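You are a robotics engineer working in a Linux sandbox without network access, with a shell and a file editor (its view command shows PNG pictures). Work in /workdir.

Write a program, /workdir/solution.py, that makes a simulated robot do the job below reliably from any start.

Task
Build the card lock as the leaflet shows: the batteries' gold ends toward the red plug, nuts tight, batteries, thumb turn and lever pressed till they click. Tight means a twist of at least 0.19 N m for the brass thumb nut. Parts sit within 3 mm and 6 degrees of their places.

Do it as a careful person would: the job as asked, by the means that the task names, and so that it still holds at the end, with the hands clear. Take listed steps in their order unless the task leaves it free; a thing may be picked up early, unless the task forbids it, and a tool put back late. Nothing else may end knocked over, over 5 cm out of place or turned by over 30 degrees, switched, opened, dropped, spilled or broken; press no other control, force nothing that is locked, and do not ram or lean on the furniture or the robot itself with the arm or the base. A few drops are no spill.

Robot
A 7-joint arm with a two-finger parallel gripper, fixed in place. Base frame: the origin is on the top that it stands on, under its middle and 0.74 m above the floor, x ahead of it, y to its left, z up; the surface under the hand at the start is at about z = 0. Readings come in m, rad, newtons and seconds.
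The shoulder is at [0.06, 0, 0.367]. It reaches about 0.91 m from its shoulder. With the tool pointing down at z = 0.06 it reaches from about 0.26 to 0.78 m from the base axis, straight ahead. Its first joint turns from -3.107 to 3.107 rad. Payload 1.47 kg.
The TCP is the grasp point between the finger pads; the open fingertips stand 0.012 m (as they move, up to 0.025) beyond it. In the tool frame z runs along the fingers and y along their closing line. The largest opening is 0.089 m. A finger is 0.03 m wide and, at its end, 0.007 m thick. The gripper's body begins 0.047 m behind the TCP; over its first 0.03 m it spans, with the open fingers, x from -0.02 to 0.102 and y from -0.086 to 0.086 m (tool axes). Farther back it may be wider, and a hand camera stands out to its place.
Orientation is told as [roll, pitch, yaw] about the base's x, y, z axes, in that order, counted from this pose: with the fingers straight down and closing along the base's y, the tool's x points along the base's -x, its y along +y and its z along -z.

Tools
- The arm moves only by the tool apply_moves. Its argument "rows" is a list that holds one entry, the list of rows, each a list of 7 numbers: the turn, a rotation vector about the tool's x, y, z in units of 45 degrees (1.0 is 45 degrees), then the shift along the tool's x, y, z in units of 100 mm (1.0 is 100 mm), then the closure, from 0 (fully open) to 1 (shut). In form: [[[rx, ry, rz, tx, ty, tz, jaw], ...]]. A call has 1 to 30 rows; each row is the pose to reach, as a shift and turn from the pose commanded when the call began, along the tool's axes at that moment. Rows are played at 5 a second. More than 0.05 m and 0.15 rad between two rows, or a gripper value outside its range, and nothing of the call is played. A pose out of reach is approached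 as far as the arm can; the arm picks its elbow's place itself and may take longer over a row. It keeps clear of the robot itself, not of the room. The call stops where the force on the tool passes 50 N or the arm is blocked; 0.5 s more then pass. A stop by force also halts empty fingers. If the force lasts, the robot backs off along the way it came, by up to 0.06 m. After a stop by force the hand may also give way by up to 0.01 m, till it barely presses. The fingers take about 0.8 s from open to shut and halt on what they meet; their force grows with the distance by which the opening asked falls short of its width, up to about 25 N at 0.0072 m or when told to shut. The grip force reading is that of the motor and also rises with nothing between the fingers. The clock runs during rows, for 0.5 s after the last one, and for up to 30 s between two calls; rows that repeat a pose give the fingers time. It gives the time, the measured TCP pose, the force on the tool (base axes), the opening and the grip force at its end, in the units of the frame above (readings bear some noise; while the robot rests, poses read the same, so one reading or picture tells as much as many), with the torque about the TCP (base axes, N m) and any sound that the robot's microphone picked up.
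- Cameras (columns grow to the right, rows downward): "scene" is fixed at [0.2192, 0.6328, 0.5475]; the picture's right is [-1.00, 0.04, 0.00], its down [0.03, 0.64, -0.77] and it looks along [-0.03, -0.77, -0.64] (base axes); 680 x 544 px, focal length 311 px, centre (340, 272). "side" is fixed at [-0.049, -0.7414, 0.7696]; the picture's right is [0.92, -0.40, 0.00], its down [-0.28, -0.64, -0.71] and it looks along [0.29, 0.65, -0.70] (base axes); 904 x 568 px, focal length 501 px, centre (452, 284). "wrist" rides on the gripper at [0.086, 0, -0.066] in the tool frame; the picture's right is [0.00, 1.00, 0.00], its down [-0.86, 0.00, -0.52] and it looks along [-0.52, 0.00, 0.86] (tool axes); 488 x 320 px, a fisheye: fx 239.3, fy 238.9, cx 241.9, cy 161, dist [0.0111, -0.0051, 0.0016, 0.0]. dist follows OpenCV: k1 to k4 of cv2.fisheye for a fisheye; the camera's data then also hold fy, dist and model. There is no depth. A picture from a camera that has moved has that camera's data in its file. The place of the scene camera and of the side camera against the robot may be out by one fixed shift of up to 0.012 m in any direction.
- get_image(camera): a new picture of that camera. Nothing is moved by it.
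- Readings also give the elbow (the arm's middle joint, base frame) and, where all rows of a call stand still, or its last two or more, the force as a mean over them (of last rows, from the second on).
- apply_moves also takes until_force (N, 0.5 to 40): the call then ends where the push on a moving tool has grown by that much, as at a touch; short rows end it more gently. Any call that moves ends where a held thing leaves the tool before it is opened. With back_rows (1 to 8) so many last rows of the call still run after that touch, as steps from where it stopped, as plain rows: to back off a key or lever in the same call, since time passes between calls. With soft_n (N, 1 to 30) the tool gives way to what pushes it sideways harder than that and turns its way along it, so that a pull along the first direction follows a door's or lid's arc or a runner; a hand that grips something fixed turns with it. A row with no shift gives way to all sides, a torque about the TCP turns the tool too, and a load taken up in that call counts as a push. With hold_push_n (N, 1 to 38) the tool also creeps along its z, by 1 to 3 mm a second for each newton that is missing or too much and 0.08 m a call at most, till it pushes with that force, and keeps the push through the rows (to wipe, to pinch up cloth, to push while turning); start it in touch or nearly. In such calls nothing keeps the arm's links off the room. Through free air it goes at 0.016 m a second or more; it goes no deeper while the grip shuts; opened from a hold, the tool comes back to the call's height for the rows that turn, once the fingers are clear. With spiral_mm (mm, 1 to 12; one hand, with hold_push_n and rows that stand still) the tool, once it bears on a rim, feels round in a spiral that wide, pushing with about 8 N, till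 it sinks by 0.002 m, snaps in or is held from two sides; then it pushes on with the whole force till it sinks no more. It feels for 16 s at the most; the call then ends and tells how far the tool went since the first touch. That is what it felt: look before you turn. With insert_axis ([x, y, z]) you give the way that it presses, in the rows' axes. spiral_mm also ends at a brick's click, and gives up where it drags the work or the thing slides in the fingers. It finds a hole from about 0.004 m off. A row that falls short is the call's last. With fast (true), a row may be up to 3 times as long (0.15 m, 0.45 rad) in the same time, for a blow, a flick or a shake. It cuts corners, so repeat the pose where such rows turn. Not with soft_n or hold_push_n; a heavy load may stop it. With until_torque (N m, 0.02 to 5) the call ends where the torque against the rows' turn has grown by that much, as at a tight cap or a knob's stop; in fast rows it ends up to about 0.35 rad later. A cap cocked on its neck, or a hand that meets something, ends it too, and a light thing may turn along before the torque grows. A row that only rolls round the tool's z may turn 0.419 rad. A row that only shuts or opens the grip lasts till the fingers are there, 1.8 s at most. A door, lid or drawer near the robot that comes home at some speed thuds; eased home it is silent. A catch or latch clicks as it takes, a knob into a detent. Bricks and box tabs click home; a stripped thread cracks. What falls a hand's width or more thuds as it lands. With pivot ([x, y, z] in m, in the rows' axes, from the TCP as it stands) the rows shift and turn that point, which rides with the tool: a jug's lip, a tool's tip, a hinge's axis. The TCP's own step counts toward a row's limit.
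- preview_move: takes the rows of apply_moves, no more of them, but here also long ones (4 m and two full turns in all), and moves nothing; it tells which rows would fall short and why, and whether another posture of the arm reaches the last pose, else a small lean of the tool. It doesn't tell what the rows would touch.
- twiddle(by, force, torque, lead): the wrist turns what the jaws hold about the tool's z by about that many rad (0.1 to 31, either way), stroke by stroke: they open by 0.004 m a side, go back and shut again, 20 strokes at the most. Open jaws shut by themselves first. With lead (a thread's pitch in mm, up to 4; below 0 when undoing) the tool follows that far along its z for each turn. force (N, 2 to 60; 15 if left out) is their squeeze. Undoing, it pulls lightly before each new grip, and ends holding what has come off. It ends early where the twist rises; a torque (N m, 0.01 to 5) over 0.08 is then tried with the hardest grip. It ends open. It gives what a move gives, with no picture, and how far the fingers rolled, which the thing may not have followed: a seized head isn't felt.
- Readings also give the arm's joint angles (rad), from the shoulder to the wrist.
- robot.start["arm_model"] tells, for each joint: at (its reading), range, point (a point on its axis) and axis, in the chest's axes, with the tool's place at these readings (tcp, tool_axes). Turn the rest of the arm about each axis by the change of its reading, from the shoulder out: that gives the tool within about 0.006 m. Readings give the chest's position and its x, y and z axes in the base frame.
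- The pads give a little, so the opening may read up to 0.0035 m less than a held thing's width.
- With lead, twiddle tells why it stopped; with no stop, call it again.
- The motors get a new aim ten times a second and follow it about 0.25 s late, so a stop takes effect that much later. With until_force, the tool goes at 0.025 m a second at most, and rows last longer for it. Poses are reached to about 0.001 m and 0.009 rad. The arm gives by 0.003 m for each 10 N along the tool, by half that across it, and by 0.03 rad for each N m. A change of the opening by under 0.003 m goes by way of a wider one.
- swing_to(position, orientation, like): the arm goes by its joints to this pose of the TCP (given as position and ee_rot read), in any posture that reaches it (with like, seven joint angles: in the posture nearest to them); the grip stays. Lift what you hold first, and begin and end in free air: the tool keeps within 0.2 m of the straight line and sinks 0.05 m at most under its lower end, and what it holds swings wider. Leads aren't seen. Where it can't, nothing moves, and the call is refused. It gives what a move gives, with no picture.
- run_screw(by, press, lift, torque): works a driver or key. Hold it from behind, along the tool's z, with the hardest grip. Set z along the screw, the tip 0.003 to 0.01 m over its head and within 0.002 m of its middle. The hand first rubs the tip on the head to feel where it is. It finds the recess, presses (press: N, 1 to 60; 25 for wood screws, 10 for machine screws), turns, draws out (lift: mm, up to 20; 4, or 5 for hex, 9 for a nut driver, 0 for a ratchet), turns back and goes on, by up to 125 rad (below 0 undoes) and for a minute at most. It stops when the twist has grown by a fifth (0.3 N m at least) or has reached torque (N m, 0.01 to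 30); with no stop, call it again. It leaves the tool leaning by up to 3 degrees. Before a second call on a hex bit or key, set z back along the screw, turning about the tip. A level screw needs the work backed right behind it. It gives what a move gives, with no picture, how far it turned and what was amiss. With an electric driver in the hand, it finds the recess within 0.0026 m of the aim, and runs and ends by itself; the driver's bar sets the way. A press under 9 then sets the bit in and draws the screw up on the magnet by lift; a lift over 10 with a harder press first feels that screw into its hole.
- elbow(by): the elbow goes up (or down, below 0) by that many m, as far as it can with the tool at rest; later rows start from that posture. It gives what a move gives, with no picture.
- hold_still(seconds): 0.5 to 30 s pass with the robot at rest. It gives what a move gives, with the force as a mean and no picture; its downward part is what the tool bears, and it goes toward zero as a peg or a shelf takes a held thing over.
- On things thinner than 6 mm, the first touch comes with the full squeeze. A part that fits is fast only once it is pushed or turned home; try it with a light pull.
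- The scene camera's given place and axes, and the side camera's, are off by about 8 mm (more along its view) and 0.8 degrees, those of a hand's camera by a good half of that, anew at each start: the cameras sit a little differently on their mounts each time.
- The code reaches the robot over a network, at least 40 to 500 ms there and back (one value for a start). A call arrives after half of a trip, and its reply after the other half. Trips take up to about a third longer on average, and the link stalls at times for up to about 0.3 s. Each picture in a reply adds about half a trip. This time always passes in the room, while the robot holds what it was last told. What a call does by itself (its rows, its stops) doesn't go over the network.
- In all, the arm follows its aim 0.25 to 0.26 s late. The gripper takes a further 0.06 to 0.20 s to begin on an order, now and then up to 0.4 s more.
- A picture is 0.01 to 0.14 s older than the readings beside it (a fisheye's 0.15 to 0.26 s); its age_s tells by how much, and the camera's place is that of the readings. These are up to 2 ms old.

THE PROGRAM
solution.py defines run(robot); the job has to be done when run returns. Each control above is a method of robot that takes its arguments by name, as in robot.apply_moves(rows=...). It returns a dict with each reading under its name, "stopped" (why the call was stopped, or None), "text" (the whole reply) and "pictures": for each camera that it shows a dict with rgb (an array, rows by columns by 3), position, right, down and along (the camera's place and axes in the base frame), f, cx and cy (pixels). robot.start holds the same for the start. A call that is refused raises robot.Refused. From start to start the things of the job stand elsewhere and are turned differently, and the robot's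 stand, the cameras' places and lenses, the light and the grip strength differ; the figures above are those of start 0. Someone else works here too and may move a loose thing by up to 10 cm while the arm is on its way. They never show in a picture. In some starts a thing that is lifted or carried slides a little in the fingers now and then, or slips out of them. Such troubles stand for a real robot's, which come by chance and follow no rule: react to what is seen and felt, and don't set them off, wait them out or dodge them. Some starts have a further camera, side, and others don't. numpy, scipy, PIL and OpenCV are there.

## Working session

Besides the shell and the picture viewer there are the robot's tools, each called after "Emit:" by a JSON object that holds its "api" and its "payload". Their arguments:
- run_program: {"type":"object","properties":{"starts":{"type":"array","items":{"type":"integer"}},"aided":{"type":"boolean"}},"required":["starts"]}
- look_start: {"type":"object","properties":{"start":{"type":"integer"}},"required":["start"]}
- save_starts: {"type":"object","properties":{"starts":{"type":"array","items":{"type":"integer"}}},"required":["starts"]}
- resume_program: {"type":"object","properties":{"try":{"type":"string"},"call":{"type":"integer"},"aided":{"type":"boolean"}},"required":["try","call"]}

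Start 0 reads:
time: 0.0
position: [0.389, 0.2506, 0.3827]
ee_rot: [0.0, 0.0, 0.0]
ft_force: [-0.1, 0.6, 0.1]
wrist_torque: [-0.02, -0.02, -0.01]
grip_width: 0.0887
grip_force: 0.2
joint angles: [0.696, -0.218, -0.04, 2.11, -0.01, 1.248, -2.482]
elbow: [0.0526, -0.0103, 0.6649]
chest position: [-0.0002, 0.0001, 0.3669]
chest axes: [[1.0, 0.0, 0.0], [0.0, 1.0, 0.0], [0.0, 0.0, 1.0]]
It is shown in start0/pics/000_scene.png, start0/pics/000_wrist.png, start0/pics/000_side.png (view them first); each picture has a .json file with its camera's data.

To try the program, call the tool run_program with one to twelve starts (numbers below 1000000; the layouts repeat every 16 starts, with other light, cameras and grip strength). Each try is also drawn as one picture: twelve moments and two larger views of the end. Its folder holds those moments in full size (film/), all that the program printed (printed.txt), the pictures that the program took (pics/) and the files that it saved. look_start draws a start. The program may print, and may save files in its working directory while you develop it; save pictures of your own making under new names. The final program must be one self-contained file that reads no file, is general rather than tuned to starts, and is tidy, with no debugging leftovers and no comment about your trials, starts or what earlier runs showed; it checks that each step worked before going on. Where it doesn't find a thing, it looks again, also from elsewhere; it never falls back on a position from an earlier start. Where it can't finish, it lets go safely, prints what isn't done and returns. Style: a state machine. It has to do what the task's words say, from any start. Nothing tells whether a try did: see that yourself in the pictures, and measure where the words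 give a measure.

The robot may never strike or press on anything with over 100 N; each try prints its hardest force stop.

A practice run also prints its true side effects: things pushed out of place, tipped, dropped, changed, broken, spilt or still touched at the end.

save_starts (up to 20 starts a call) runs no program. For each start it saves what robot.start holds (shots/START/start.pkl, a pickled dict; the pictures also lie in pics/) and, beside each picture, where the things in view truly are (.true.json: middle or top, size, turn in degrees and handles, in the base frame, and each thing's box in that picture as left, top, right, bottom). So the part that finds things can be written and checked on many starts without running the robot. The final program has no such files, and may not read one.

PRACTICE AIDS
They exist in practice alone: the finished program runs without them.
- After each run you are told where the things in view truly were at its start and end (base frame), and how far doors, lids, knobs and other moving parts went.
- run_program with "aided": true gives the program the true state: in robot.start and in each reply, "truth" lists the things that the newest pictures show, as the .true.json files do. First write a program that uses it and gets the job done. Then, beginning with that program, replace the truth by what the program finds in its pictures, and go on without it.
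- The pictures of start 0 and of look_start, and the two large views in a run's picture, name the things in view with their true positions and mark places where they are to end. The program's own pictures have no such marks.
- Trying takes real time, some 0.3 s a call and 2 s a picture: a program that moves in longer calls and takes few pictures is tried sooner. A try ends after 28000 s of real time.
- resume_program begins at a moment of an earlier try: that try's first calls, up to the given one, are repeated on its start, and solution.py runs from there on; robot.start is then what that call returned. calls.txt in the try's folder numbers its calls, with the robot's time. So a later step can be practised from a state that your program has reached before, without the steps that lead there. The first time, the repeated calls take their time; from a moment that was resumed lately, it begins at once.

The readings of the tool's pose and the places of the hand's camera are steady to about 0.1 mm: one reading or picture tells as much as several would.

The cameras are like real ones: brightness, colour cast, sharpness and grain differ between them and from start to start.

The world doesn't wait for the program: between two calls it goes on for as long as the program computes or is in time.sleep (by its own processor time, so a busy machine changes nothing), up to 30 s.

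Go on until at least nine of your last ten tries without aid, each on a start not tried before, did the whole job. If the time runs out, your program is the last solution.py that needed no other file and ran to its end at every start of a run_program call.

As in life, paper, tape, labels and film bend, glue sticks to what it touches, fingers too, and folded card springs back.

```bash
cd /workdir; ls -laR . | head -50; cat start0/pics/*.json; nproc; free -g; python3 -c "import cv2, scipy, numpy; print(cv2.__version__, scipy.__version__, numpy.__version__)"; pip list 2>/dev/null
```

```text
.:
total 16
drwxr-xr-x  4 agent agent 4096 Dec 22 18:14 .
drwxr-xr-x 22 root  root  4096 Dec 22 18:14 ..
drwxr-xr-x  2 agent agent 4096 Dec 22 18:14 pics
drwxr-xr-x  3 agent agent 4096 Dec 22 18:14 start0

./pics:
total 8
drwxr-xr-x 2 agent agent 4096 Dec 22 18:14 .
drwxr-xr-x 4 agent agent 4096 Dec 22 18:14 ..

./start0:
total 12
drwxr-xr-x 3 agent agent 4096 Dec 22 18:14 .
drwxr-xr-x 4 agent agent 4096 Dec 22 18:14 ..
drwxr-xr-x 2 agent agent 4096 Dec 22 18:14 pics

./start0/pics:
total 1360
drwxr-xr-x 2 agent agent   4096 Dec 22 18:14 .
drwxr-xr-x 3 agent agent   4096 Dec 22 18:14 ..
-rw-r--r-- 1 agent agent    197 Jan  1  1970 000_scene.json
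-rw-r--r-- 1 agent agent 497337 Jan  1  1970 000_scene.png
-rw-r--r-- 1 agent agent    199 Jan  1  1970 000_side.json
-rw-r--r-- 1 agent agent 670230 Jan  1  1970 000_side.png
-rw-r--r-- 1 agent agent    268 Jan  1  1970 000_wrist.json
-rw-r--r-- 1 agent agent 200619 Jan  1  1970 000_wrist.png
{"position": [0.2192, 0.6328, 0.5475], "right": [-0.9991, 0.0419, 0.0], "down": [0.0269, 0.642, -0.7662], "along": [-0.0321, -0.7656, -0.6426], "f": 311.1, "cx": 340.0, "cy": 272.0, "age_s": 0.093}{"position": [-0.049, -0.7414, 0.7696], "right": [0.9166, -0.3998, 0.0], "down": [-0.2802, -0.6424, -0.7133], "along": [0.2852, 0.6538, -0.7009], "f": 501.1, "cx": 452.0, "cy": 284.0, "age_s": 0.056}{"position": [0.3031, 0.2507, 0.4484], "right": [0.0012, 1.0, 0.0012], "down": [0.8552, -0.0016, 0.5183], "along": [0.5183, 0.0004, -0.8552], "f": 239.3, "cx": 241.9, "cy": 161.0, "fy": 238.9, "dist": [0.0111, -0.0051, 0.0016, 0.0], "model": "fisheye", "age_s": 0.224}2
               total        used        free      shared  buff/cache   available
Mem:               3           0           3           0           0           3
Swap:              0           0           0
4.12.0 1.16.1 2.3.5
```

View /workdir/start0/pics/000_scene.png

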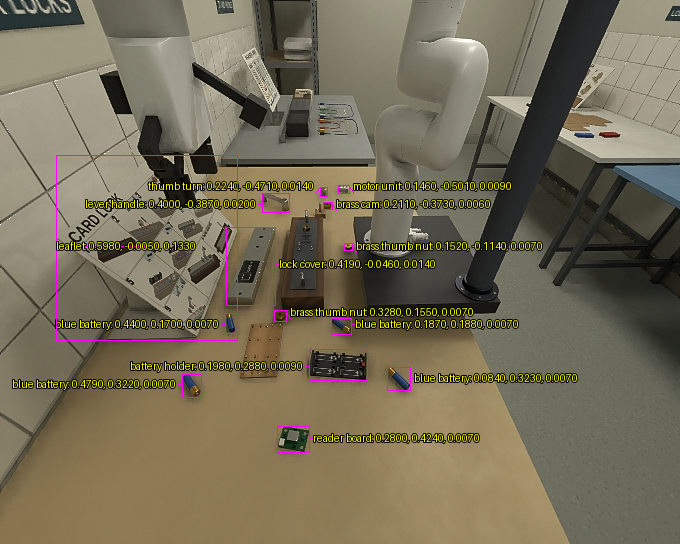

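View /workdir/start0/pics/000_wrist.png

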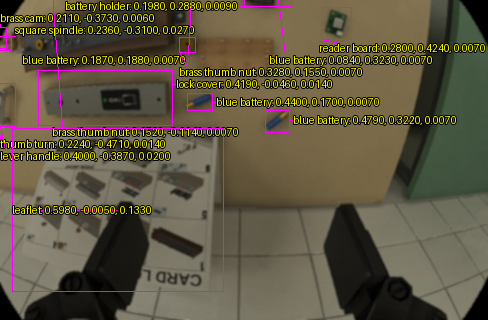

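View /workdir/start0/pics/000_side.png

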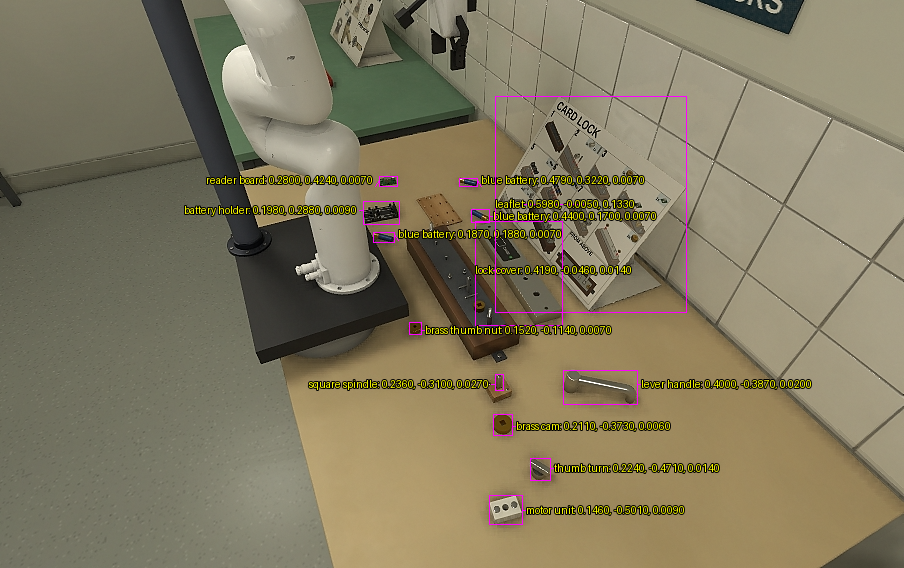

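Emit:
{"api": "save_starts", "payload": {"starts": [0,1,2,3,4,5,6,7,8,9,10,11,12,13,14,15]}}

```text
shots/0: start.pkl, pics/000_scene.true.json, pics/000_wrist.true.json, pics/000_side.true.json
shots/1: start.pkl, pics/000_scene.true.json, pics/000_wrist.true.json, pics/000_side.true.json
shots/2: start.pkl, pics/000_scene.true.json, pics/000_wrist.true.json, pics/000_side.true.json
shots/3: start.pkl, pics/000_scene.true.json, pics/000_wrist.true.json, pics/000_side.true.json
shots/4: start.pkl, pics/000_scene.true.json, pics/000_wrist.true.json, pics/000_side.true.json
shots/5: start.pkl, pics/000_scene.true.json, pics/000_wrist.true.json, pics/000_side.true.json
shots/6: start.pkl, pics/000_scene.true.json, pics/000_wrist.true.json, pics/000_side.true.json
shots/7: start.pkl, pics/000_scene.true.json, pics/000_wrist.true.json, pics/000_side.true.json
shots/8: start.pkl, pics/000_scene.true.json, pics/000_wrist.true.json, pics/000_side.true.json
shots/9: start.pkl, pics/000_scene.true.json, pics/000_wrist.true.json, pics/000_side.true.json
shots/10: start.pkl, pics/000_scene.true.json, pics/000_wrist.true.json, pics/000_side.true.json
shots/11: start.pkl, pics/000_scene.true.json, pics/000_wrist.true.json, pics/000_side.true.json
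shots/12: start.pkl, pics/000_scene.true.json, pics/000_wrist.true.json, pics/000_side.true.json
shots/13: start.pkl, pics/000_scene.true.json, pics/000_wrist.true.json, pics/000_side.true.json
shots/14: start.pkl, pics/000_scene.true.json, pics/000_wrist.true.json, pics/000_side.true.json
shots/15: start.pkl, pics/000_scene.true.json, pics/000_wrist.true.json, pics/000_side.true.json
```

```bash
cd /workdir; ls -R shots/0; cat shots/0/pics/000_side.true.json; echo; cat shots/0/pics/000_scene.true.json; python3 -c "
import pickle
d=pickle.load(open('shots/0/start.pkl','rb'))
for k,v in d.items():
    if k=='pictures':
        for c,p in v.items(): print(c,{a:(b.shape if a=='rgb' else b) for a,b in p.items()})
    else: print(k,v)
"
```

```text
shots/0:
pics
start.pkl

shots/0/pics:
000_scene.json
000_scene.png
000_scene.true.json
000_side.json
000_side.png
000_side.true.json
000_wrist.json
000_wrist.png
000_wrist.true.json
{"time_s": 0.0, "things": [{"name": "square spindle", "centre": [0.236, -0.31, 0.027], "size": [0.008, 0.008, 0.046], "yaw": -90.0, "tilt": 0, "foot_top_z": [0.004, 0.05], "box": [495, 374, 503, 390]}, {"name": "brass cam", "centre": [0.211, -0.373, 0.006], "size": [0.032, 0.032, 0.011], "yaw": 2.0, "tilt": 0, "foot_top_z": [0.0, 0.011], "box": [493, 414, 512, 435]}, {"name": "motor unit", "centre": [0.146, -0.501, 0.009], "size": [0.026, 0.042, 0.018], "yaw": -99.0, "tilt": 0, "foot_top_z": [0.0, 0.018], "box": [489, 495, 522, 524]}, {"name": "reader board", "centre": [0.28, 0.424, 0.007], "size": [0.034, 0.046, 0.014], "yaw": 78.0, "tilt": 0, "foot_top_z": [0.0, 0.014], "box": [379, 176, 397, 186]}, {"name": "battery holder", "centre": [0.198, 0.288, 0.009], "size": [0.112, 0.052, 0.017], "yaw": 173.0, "tilt": 0, "foot_top_z": [0.0, 0.017], "box":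 [363, 201, 399, 224]}, {"name": "lock cover", "centre": [0.419, -0.046, 0.014], "size": [0.312, 0.06, 0.027], "yaw": -93.0, "tilt": 0, "foot_top_z": [0.0, 0.027], "box": [475, 221, 562, 325]}, {"name": "blue battery", "centre": [0.479, 0.322, 0.007], "size": [0.05, 0.014, 0.014], "yaw": 132.0, "tilt": 0, "foot_top_z": [0.0, 0.014], "box": [459, 178, 477, 186]}, {"name": "blue battery", "centre": [0.44, 0.17, 0.007], "size": [0.05, 0.014, 0.014], "yaw": -67.0, "tilt": 0, "foot_top_z": [0.0, 0.014], "box": [471, 209, 489, 222]}, {"name": "blue battery", "centre": [0.084, 0.323, 0.007], "size": [0.05, 0.014, 0.014], "yaw": -54.0, "tilt": 0, "foot_top_z": [0.0, 0.014]}, {"name": "blue battery", "centre": [0.187, 0.188, 0.007], "size": [0.05, 0.014, 0.014], "yaw": 134.0, "tilt": 0, "foot_top_z": [0.0, 0.014], "box": [373, 232, 394, 242]}, {"name": "brass thumb nut", "centre": [0.328, 0.155, 0.007], "size": [0.025, 0.025, 0.014], "yaw": 45.0, "tilt": 0, "foot_top_z": [0.0, 0.014]}, {"name": "brass thumb nut", "centre": [0.152, -0.114, 0.007], "size": [0.025, 0.025, 0.014], "yaw": -12.0, "tilt": 0, "foot_top_z": [0.0, 0.014], "box": [409, 322, 421, 334]}, {"name": "thumb turn", "centre": [0.224, -0.471, 0.014], "size": [0.022, 0.032, 0.028], "yaw": -150.0, "tilt": 0, "foot_top_z": [0.0, 0.028], "box": [530, 458, 550, 480]}, {"name": "lever handle", "centre": [0.4, -0.387, 0.02], "size": [0.024, 0.125, 0.04], "yaw": -128.0, "tilt": 0, "foot_top_z": [0.0, 0.04], "box": [563, 370, 637, 404]}, {"name": "leaflet", "centre": [0.598, -0.005, 0.133], "size": [0.42, 0.193, 0.265], "yaw": -90.0, "tilt": 0, "foot_top_z": [0.0, 0.265], "box": [495, 96, 686, 312]}]}
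{"time_s": 0.0, "things": [{"name": "square spindle", "centre": [0.236, -0.31, 0.027], "size": [0.008, 0.008, 0.046], "yaw": -90.0, "tilt": 0, "foot_top_z": [0.004, 0.05]}, {"name": "brass cam", "centre": [0.211, -0.373, 0.006], "size": [0.032, 0.032, 0.011], "yaw": 2.0, "tilt": 0, "foot_top_z": [0.0, 0.011], "box": [323, 202, 332, 209]}, {"name": "motor unit", "centre": [0.146, -0.501, 0.009], "size": [0.026, 0.042, 0.018], "yaw": -99.0, "tilt": 0, "foot_top_z": [0.0, 0.018], "box": [338, 185, 349, 193]}, {"name": "reader board", "centre": [0.28, 0.424, 0.007], "size": [0.034, 0.046, 0.014], "yaw": 78.0, "tilt": 0, "foot_top_z": [0.0, 0.014], "box": [277, 426, 309, 452]}, {"name": "battery holder", "centre": [0.198, 0.288, 0.009], "size": [0.112, 0.052, 0.017], "yaw": 173.0, "tilt": 0, "foot_top_z": [0.0, 0.017], "box": [309, 349, 367, 380]}, {"name": "lock cover", "centre": [0.419, -0.046, 0.014], "size": [0.312, 0.06, 0.027], "yaw": -93.0, "tilt": 0, "foot_top_z": [0.0, 0.027], "box": [226, 227, 275, 305]}, {"name": "blue battery", "centre": [0.479, 0.322, 0.007], "size": [0.05, 0.014, 0.014], "yaw": 132.0, "tilt": 0, "foot_top_z": [0.0, 0.014], "box": [182, 374, 201, 397]}, {"name": "blue battery", "centre": [0.44, 0.17, 0.007], "size": [0.05, 0.014, 0.014], "yaw": -67.0, "tilt": 0, "foot_top_z": [0.0, 0.014], "box": [225, 313, 235, 333]}, {"name": "blue battery", "centre": [0.084, 0.323, 0.007], "size": [0.05, 0.014, 0.014], "yaw": -54.0, "tilt": 0, "foot_top_z": [0.0, 0.014], "box": [387, 367, 410, 390]}, {"name": "blue battery", "centre": [0.187, 0.188, 0.007], "size": [0.05, 0.014, 0.014], "yaw": 134.0, "tilt": 0, "foot_top_z": [0.0, 0.014], "box": [331, 318, 351, 334]}, {"name": "brass thumb nut", "centre": [0.328, 0.155, 0.007], "size": [0.025, 0.025, 0.014], "yaw":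 45.0, "tilt": 0, "foot_top_z": [0.0, 0.014], "box": [274, 310, 286, 321]}, {"name": "brass thumb nut", "centre": [0.152, -0.114, 0.007], "size": [0.025, 0.025, 0.014], "yaw": -12.0, "tilt": 0, "foot_top_z": [0.0, 0.014], "box": [344, 243, 352, 250]}, {"name": "thumb turn", "centre": [0.224, -0.471, 0.014], "size": [0.022, 0.032, 0.028], "yaw": -150.0, "tilt": 0, "foot_top_z": [0.0, 0.028], "box": [320, 187, 327, 196]}, {"name": "lever handle", "centre": [0.4, -0.387, 0.02], "size": [0.024, 0.125, 0.04], "yaw": -128.0, "tilt": 0, "foot_top_z": [0.0, 0.04], "box": [262, 193, 289, 212]}, {"name": "leaflet", "centre": [0.598, -0.005, 0.133], "size": [0.42, 0.193, 0.265], "yaw": -90.0, "tilt": 0, "foot_top_z": [0.0, 0.265], "box": [56, 155, 237, 340]}]}stopped None
text time: 0.0
position: [0.389, 0.2506, 0.3827]
ee_rot: [0.0, 0.0, 0.0]
ft_force: [-0.1, 0.6, 0.1]
wrist_torque: [-0.02, -0.02, -0.01]
grip_width: 0.0887
grip_force: 0.2
joint angles: [0.696, -0.218, -0.04, 2.11, -0.01, 1.248, -2.482]
elbow: [0.0526, -0.0103, 0.6649]
chest position: [-0.0002, 0.0001, 0.3669]
chest axes: [[1.0, 0.0, 0.0], [0.0, 1.0, 0.0], [0.0, 0.0, 1.0]]
time 0.0
position [0.389, 0.2506, 0.3827]
ee_rot [0.0, 0.0, 0.0]
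ft_force [-0.1, 0.6, 0.1]
wrist_torque [-0.02, -0.02, -0.01]
grip_width 0.0887
grip_force 0.2
joint angles [0.696, -0.218, -0.04, 2.11, -0.01, 1.248, -2.482]
elbow [0.0526, -0.0103, 0.6649]
chest position [-0.0002, 0.0001, 0.3669]
chest axes [[1.0, 0.0, 0.0], [0.0, 1.0, 0.0], [0.0, 0.0, 1.0]]
scene {'position': array([0.2192, 0.6328, 0.5475]), 'right': array([-0.9991,  0.0419,  0.    ]), 'down': array([ 0.0269,  0.642 , -0.7662]), 'along': array([-0.0321, -0.7656, -0.6426]), 'f': 311.1, 'cx': 340.0, 'cy': 272.0, 'age_s': 0.093, 'rgb': (544, 680, 3)}
wrist {'position': array([0.3031, 0.2507, 0.4484]), 'right': array([0.0012, 1.    , 0.0012]), 'down': array([ 0.8552, -0.0016,  0.5183]), 'along': array([ 5.183e-01,  4.000e-04, -8.552e-01]), 'f': 239.3, 'cx': 241.9, 'cy': 161.0, 'fy': 238.9, 'dist': array([ 0.0111, -0.0051,  0.0016,  0.    ]), 'model': 'fisheye', 'age_s': 0.224, 'rgb': (320, 488, 3)}
side {'position': array([-0.049 , -0.7414,  0.7696]), 'right': array([ 0.9166, -0.3998,  0.    ]), 'down': array([-0.2802, -0.6424, -0.7133]), 'along': array([ 0.2852,  0.6538, -0.7009]), 'f': 501.1, 'cx': 452.0, 'cy': 284.0, 'age_s': 0.056, 'rgb': (568, 904, 3)}
arm_model {'at': [0.69621, -0.21729, -0.04049, 2.11045, -0.00977, 1.24826, -2.48151], 'range': [[-3.05433, 3.05433], [-2.02458, 2.05949], [-3.05433, 3.05433], [-0.05236, 3.15905], [-3.05433, 3.05433], [-1.65806, 3.10669], [-3.05433, 3.05433]], 'point': [[0.06, 0.0, 0.0], [0.06, 0.0, 0.0], [0.0115, -0.0405, 0.2861], [0.0522, -0.0093, 0.2975], [0.3287, 0.2043, 0.2624], [0.3287, 0.2043, 0.2624], [0.3888, 0.2508, 0.1654]], 'axis': [[0.0, 0.0, 1.0], [-0.6414, 0.7672, 0.0], [-0.1655, -0.1383, 0.9765], [-0.6105, 0.792, 0.0087], [0.7495, 0.5812, -0.3169], [-0.613, 0.7901, -0.0005], [0.0004, -0.0004, -1.0]], 'slides': [False, False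, False, False, False, False, False], 'tcp': [0.3889, 0.2508, 0.0156], 'tool_axes': [[-1.0, 0.0002, -0.0004], [0.0002, 1.0, -0.0004], [0.0004, -0.0004, -1.0]]}
```

```bash
cd /workdir; mkdir -p v; python3 -c "
import cv2,numpy as np,pickle,json
for s in range(16):
    d=pickle.load(open(f'shots/{s}/start.pkl','rb'))
    print(s,d['position'],d['ee_rot'],{c:(p['rgb'].shape,np.round(p['position'],2).tolist(),p['f']) for c,p in d['pictures'].items()})
ims=[]
for s in range(16):
    im=cv2.imread(f'shots/{s}/pics/000_scene.png')
    ims.append(cv2.resize(im,(500,400)))
cv2.imwrite('v/scenes.png',np.vstack([np.hstack(ims[i*4:i*4+4]) for i in range(4)]))
ims=[]
for s in range(16):
    im=cv2.imread(f'shots/{s}/pics/000_side.png')
    ims.append(cv2.resize(im,(500,320)))
cv2.imwrite('v/sides.png',np.vstack([np.hstack(ims[i*4:i*4+4]) for i in range(4)]))
ims=[]
for s in range(16):
    im=cv2.imread(f'shots/{s}/pics/000_wrist.png')
    ims.append(cv2.resize(im,(488,320)))
cv2.imwrite('v/wrists.png',np.vstack([np.hstack(ims[i*4:i*4+4]) for i in range(4)]))
"
```

```text
0 [0.389, 0.2506, 0.3827] [0.0, 0.0, 0.0] {'scene': ((544, 680, 3), [0.22, 0.63, 0.55], 311.1), 'wrist': ((320, 488, 3), [0.3, 0.25, 0.45], 239.3), 'side': ((568, 904, 3), [-0.05, -0.74, 0.77], 501.1)}
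1 [0.2742, -0.3287, 0.379] [0.0, 0.0, 0.0] {'scene': ((544, 680, 3), [0.39, -0.64, 0.54], 227.9), 'wrist': ((320, 488, 3), [0.19, -0.33, 0.44], 239.3), 'side': ((568, 904, 3), [0.06, -1.02, 0.71], 628.3)}
2 [0.4357, -0.215, 0.3671] [0.0, 0.0, 0.0] {'scene': ((544, 680, 3), [0.22, 0.48, 0.55], 287.4), 'wrist': ((320, 488, 3), [0.35, -0.22, 0.43], 239.3), 'side': ((568, 904, 3), [-0.13, -0.93, 0.78], 683.7)}
3 [0.2999, -0.2711, 0.2788] [0.0, 0.0, 0.0] {'scene': ((544, 680, 3), [0.4, 0.49, 0.7], 333.2), 'wrist': ((320, 488, 3), [0.21, -0.27, 0.34], 239.3), 'side': ((568, 904, 3), [-0.01, -0.82, 0.86], 557.3)}
4 [0.4427, -0.135, 0.288] [0.0, 0.0, 0.0] {'scene': ((544, 680, 3), [0.22, -0.64, 0.7], 261.4), 'wrist': ((320, 488, 3), [0.36, -0.14, 0.35], 239.3), 'side': ((568, 904, 3), [-0.03, -0.62, 0.98], 529.6)}
5 [0.4537, 0.2816, 0.3028] [0.0, 0.0, 0.0] {'scene': ((544, 680, 3), [0.39, -0.64, 0.7], 274.6), 'wrist': ((320, 488, 3), [0.37, 0.28, 0.37], 239.3), 'side': ((568, 904, 3), [-0.04, -0.89, 0.82], 591.9)}
6 [0.396, -0.1485, 0.3719] [0.0, 0.0, 0.0] {'scene': ((544, 680, 3), [0.22, -0.64, 0.7], 275.0), 'wrist': ((320, 488, 3), [0.31, -0.15, 0.44], 239.3), 'side': ((568, 904, 3), [0.07, -0.7, 0.93], 642.9)}
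7 [0.4602, -0.0514, 0.2979] [0.0, 0.0, 0.0] {'scene': ((544, 680, 3), [0.22, -0.64, 0.54], 227.9), 'wrist': ((320, 488, 3), [0.37, -0.05, 0.36], 239.3), 'side': ((568, 904, 3), [-0.26, -0.79, 1.26], 751.2)}
8 [0.3018, -0.2971, 0.2961] [0.0, 0.0, 0.0] {'scene': ((544, 680, 3), [0.4, 0.49, 0.71], 332.6), 'wrist': ((320, 488, 3), [0.22, -0.3, 0.36], 239.3), 'side': ((568, 904, 3), [0.21, 0.42, 0.94], 529.0)}
9 [0.4188, 0.1996, 0.311] [0.0, 0.0, 0.0] {'scene': ((544, 680, 3), [0.22, 0.49, 0.55], 254.3), 'wrist': ((320, 488, 3), [0.33, 0.2, 0.38], 239.3), 'side': ((568, 904, 3), [-0.08, -0.67, 0.97], 503.5)}
10 [0.4072, 0.3457, 0.3314] [0.0, 0.0, 0.0] {'scene': ((544, 680, 3), [0.4, -0.49, 0.7], 227.9), 'wrist': ((320, 488, 3), [0.32, 0.35, 0.4], 239.3), 'side': ((568, 904, 3), [-0.02, -0.73, 0.87], 518.6)}
11 [0.2994, 0.2961, 0.3286] [0.0, 0.0, 0.0] {'scene': ((544, 680, 3), [0.4, 0.49, 0.54], 227.9), 'wrist': ((320, 488, 3), [0.21, 0.3, 0.39], 239.3), 'side': ((568, 904, 3), [-0.04, 0.81, 0.91], 575.8)}
12 [0.4931, 0.2048, 0.2856] [0.0, 0.0, 0.0] {'scene': ((544, 680, 3), [0.22, -0.49, 0.7], 268.0), 'wrist': ((320, 488, 3), [0.41, 0.2, 0.35], 239.3), 'side': ((568, 904, 3), [-0.57, -0.29, 0.83], 547.0)}
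13 [0.4754, 0.243, 0.3109] [0.0, -0.002, -0.002] {'scene': ((544, 680, 3), [0.22, -0.49, 0.54], 227.9), 'wrist': ((320, 488, 3), [0.39, 0.24, 0.38], 239.3), 'side': ((568, 904, 3), [0.51, 0.85, 0.71], 780.3)}
14 [0.4556, 0.2786, 0.2967] [0.0, 0.0, 0.0] {'scene': ((544, 680, 3), [0.41, -0.49, 0.71], 254.8), 'wrist': ((320, 488, 3), [0.37, 0.28, 0.36], 239.3), 'side': ((568, 904, 3), [0.01, 0.65, 0.98], 553.7)}
15 [0.4631, -0.03, 0.31] [0.0, 0.0, -0.002] {'scene': ((544, 680, 3), [0.23, -0.64, 0.55], 254.3), 'wrist': ((320, 488, 3), [0.38, -0.03, 0.38], 239.3), 'side': ((568, 904, 3), [0.47, 0.74, 1.21], 734.4)}
```

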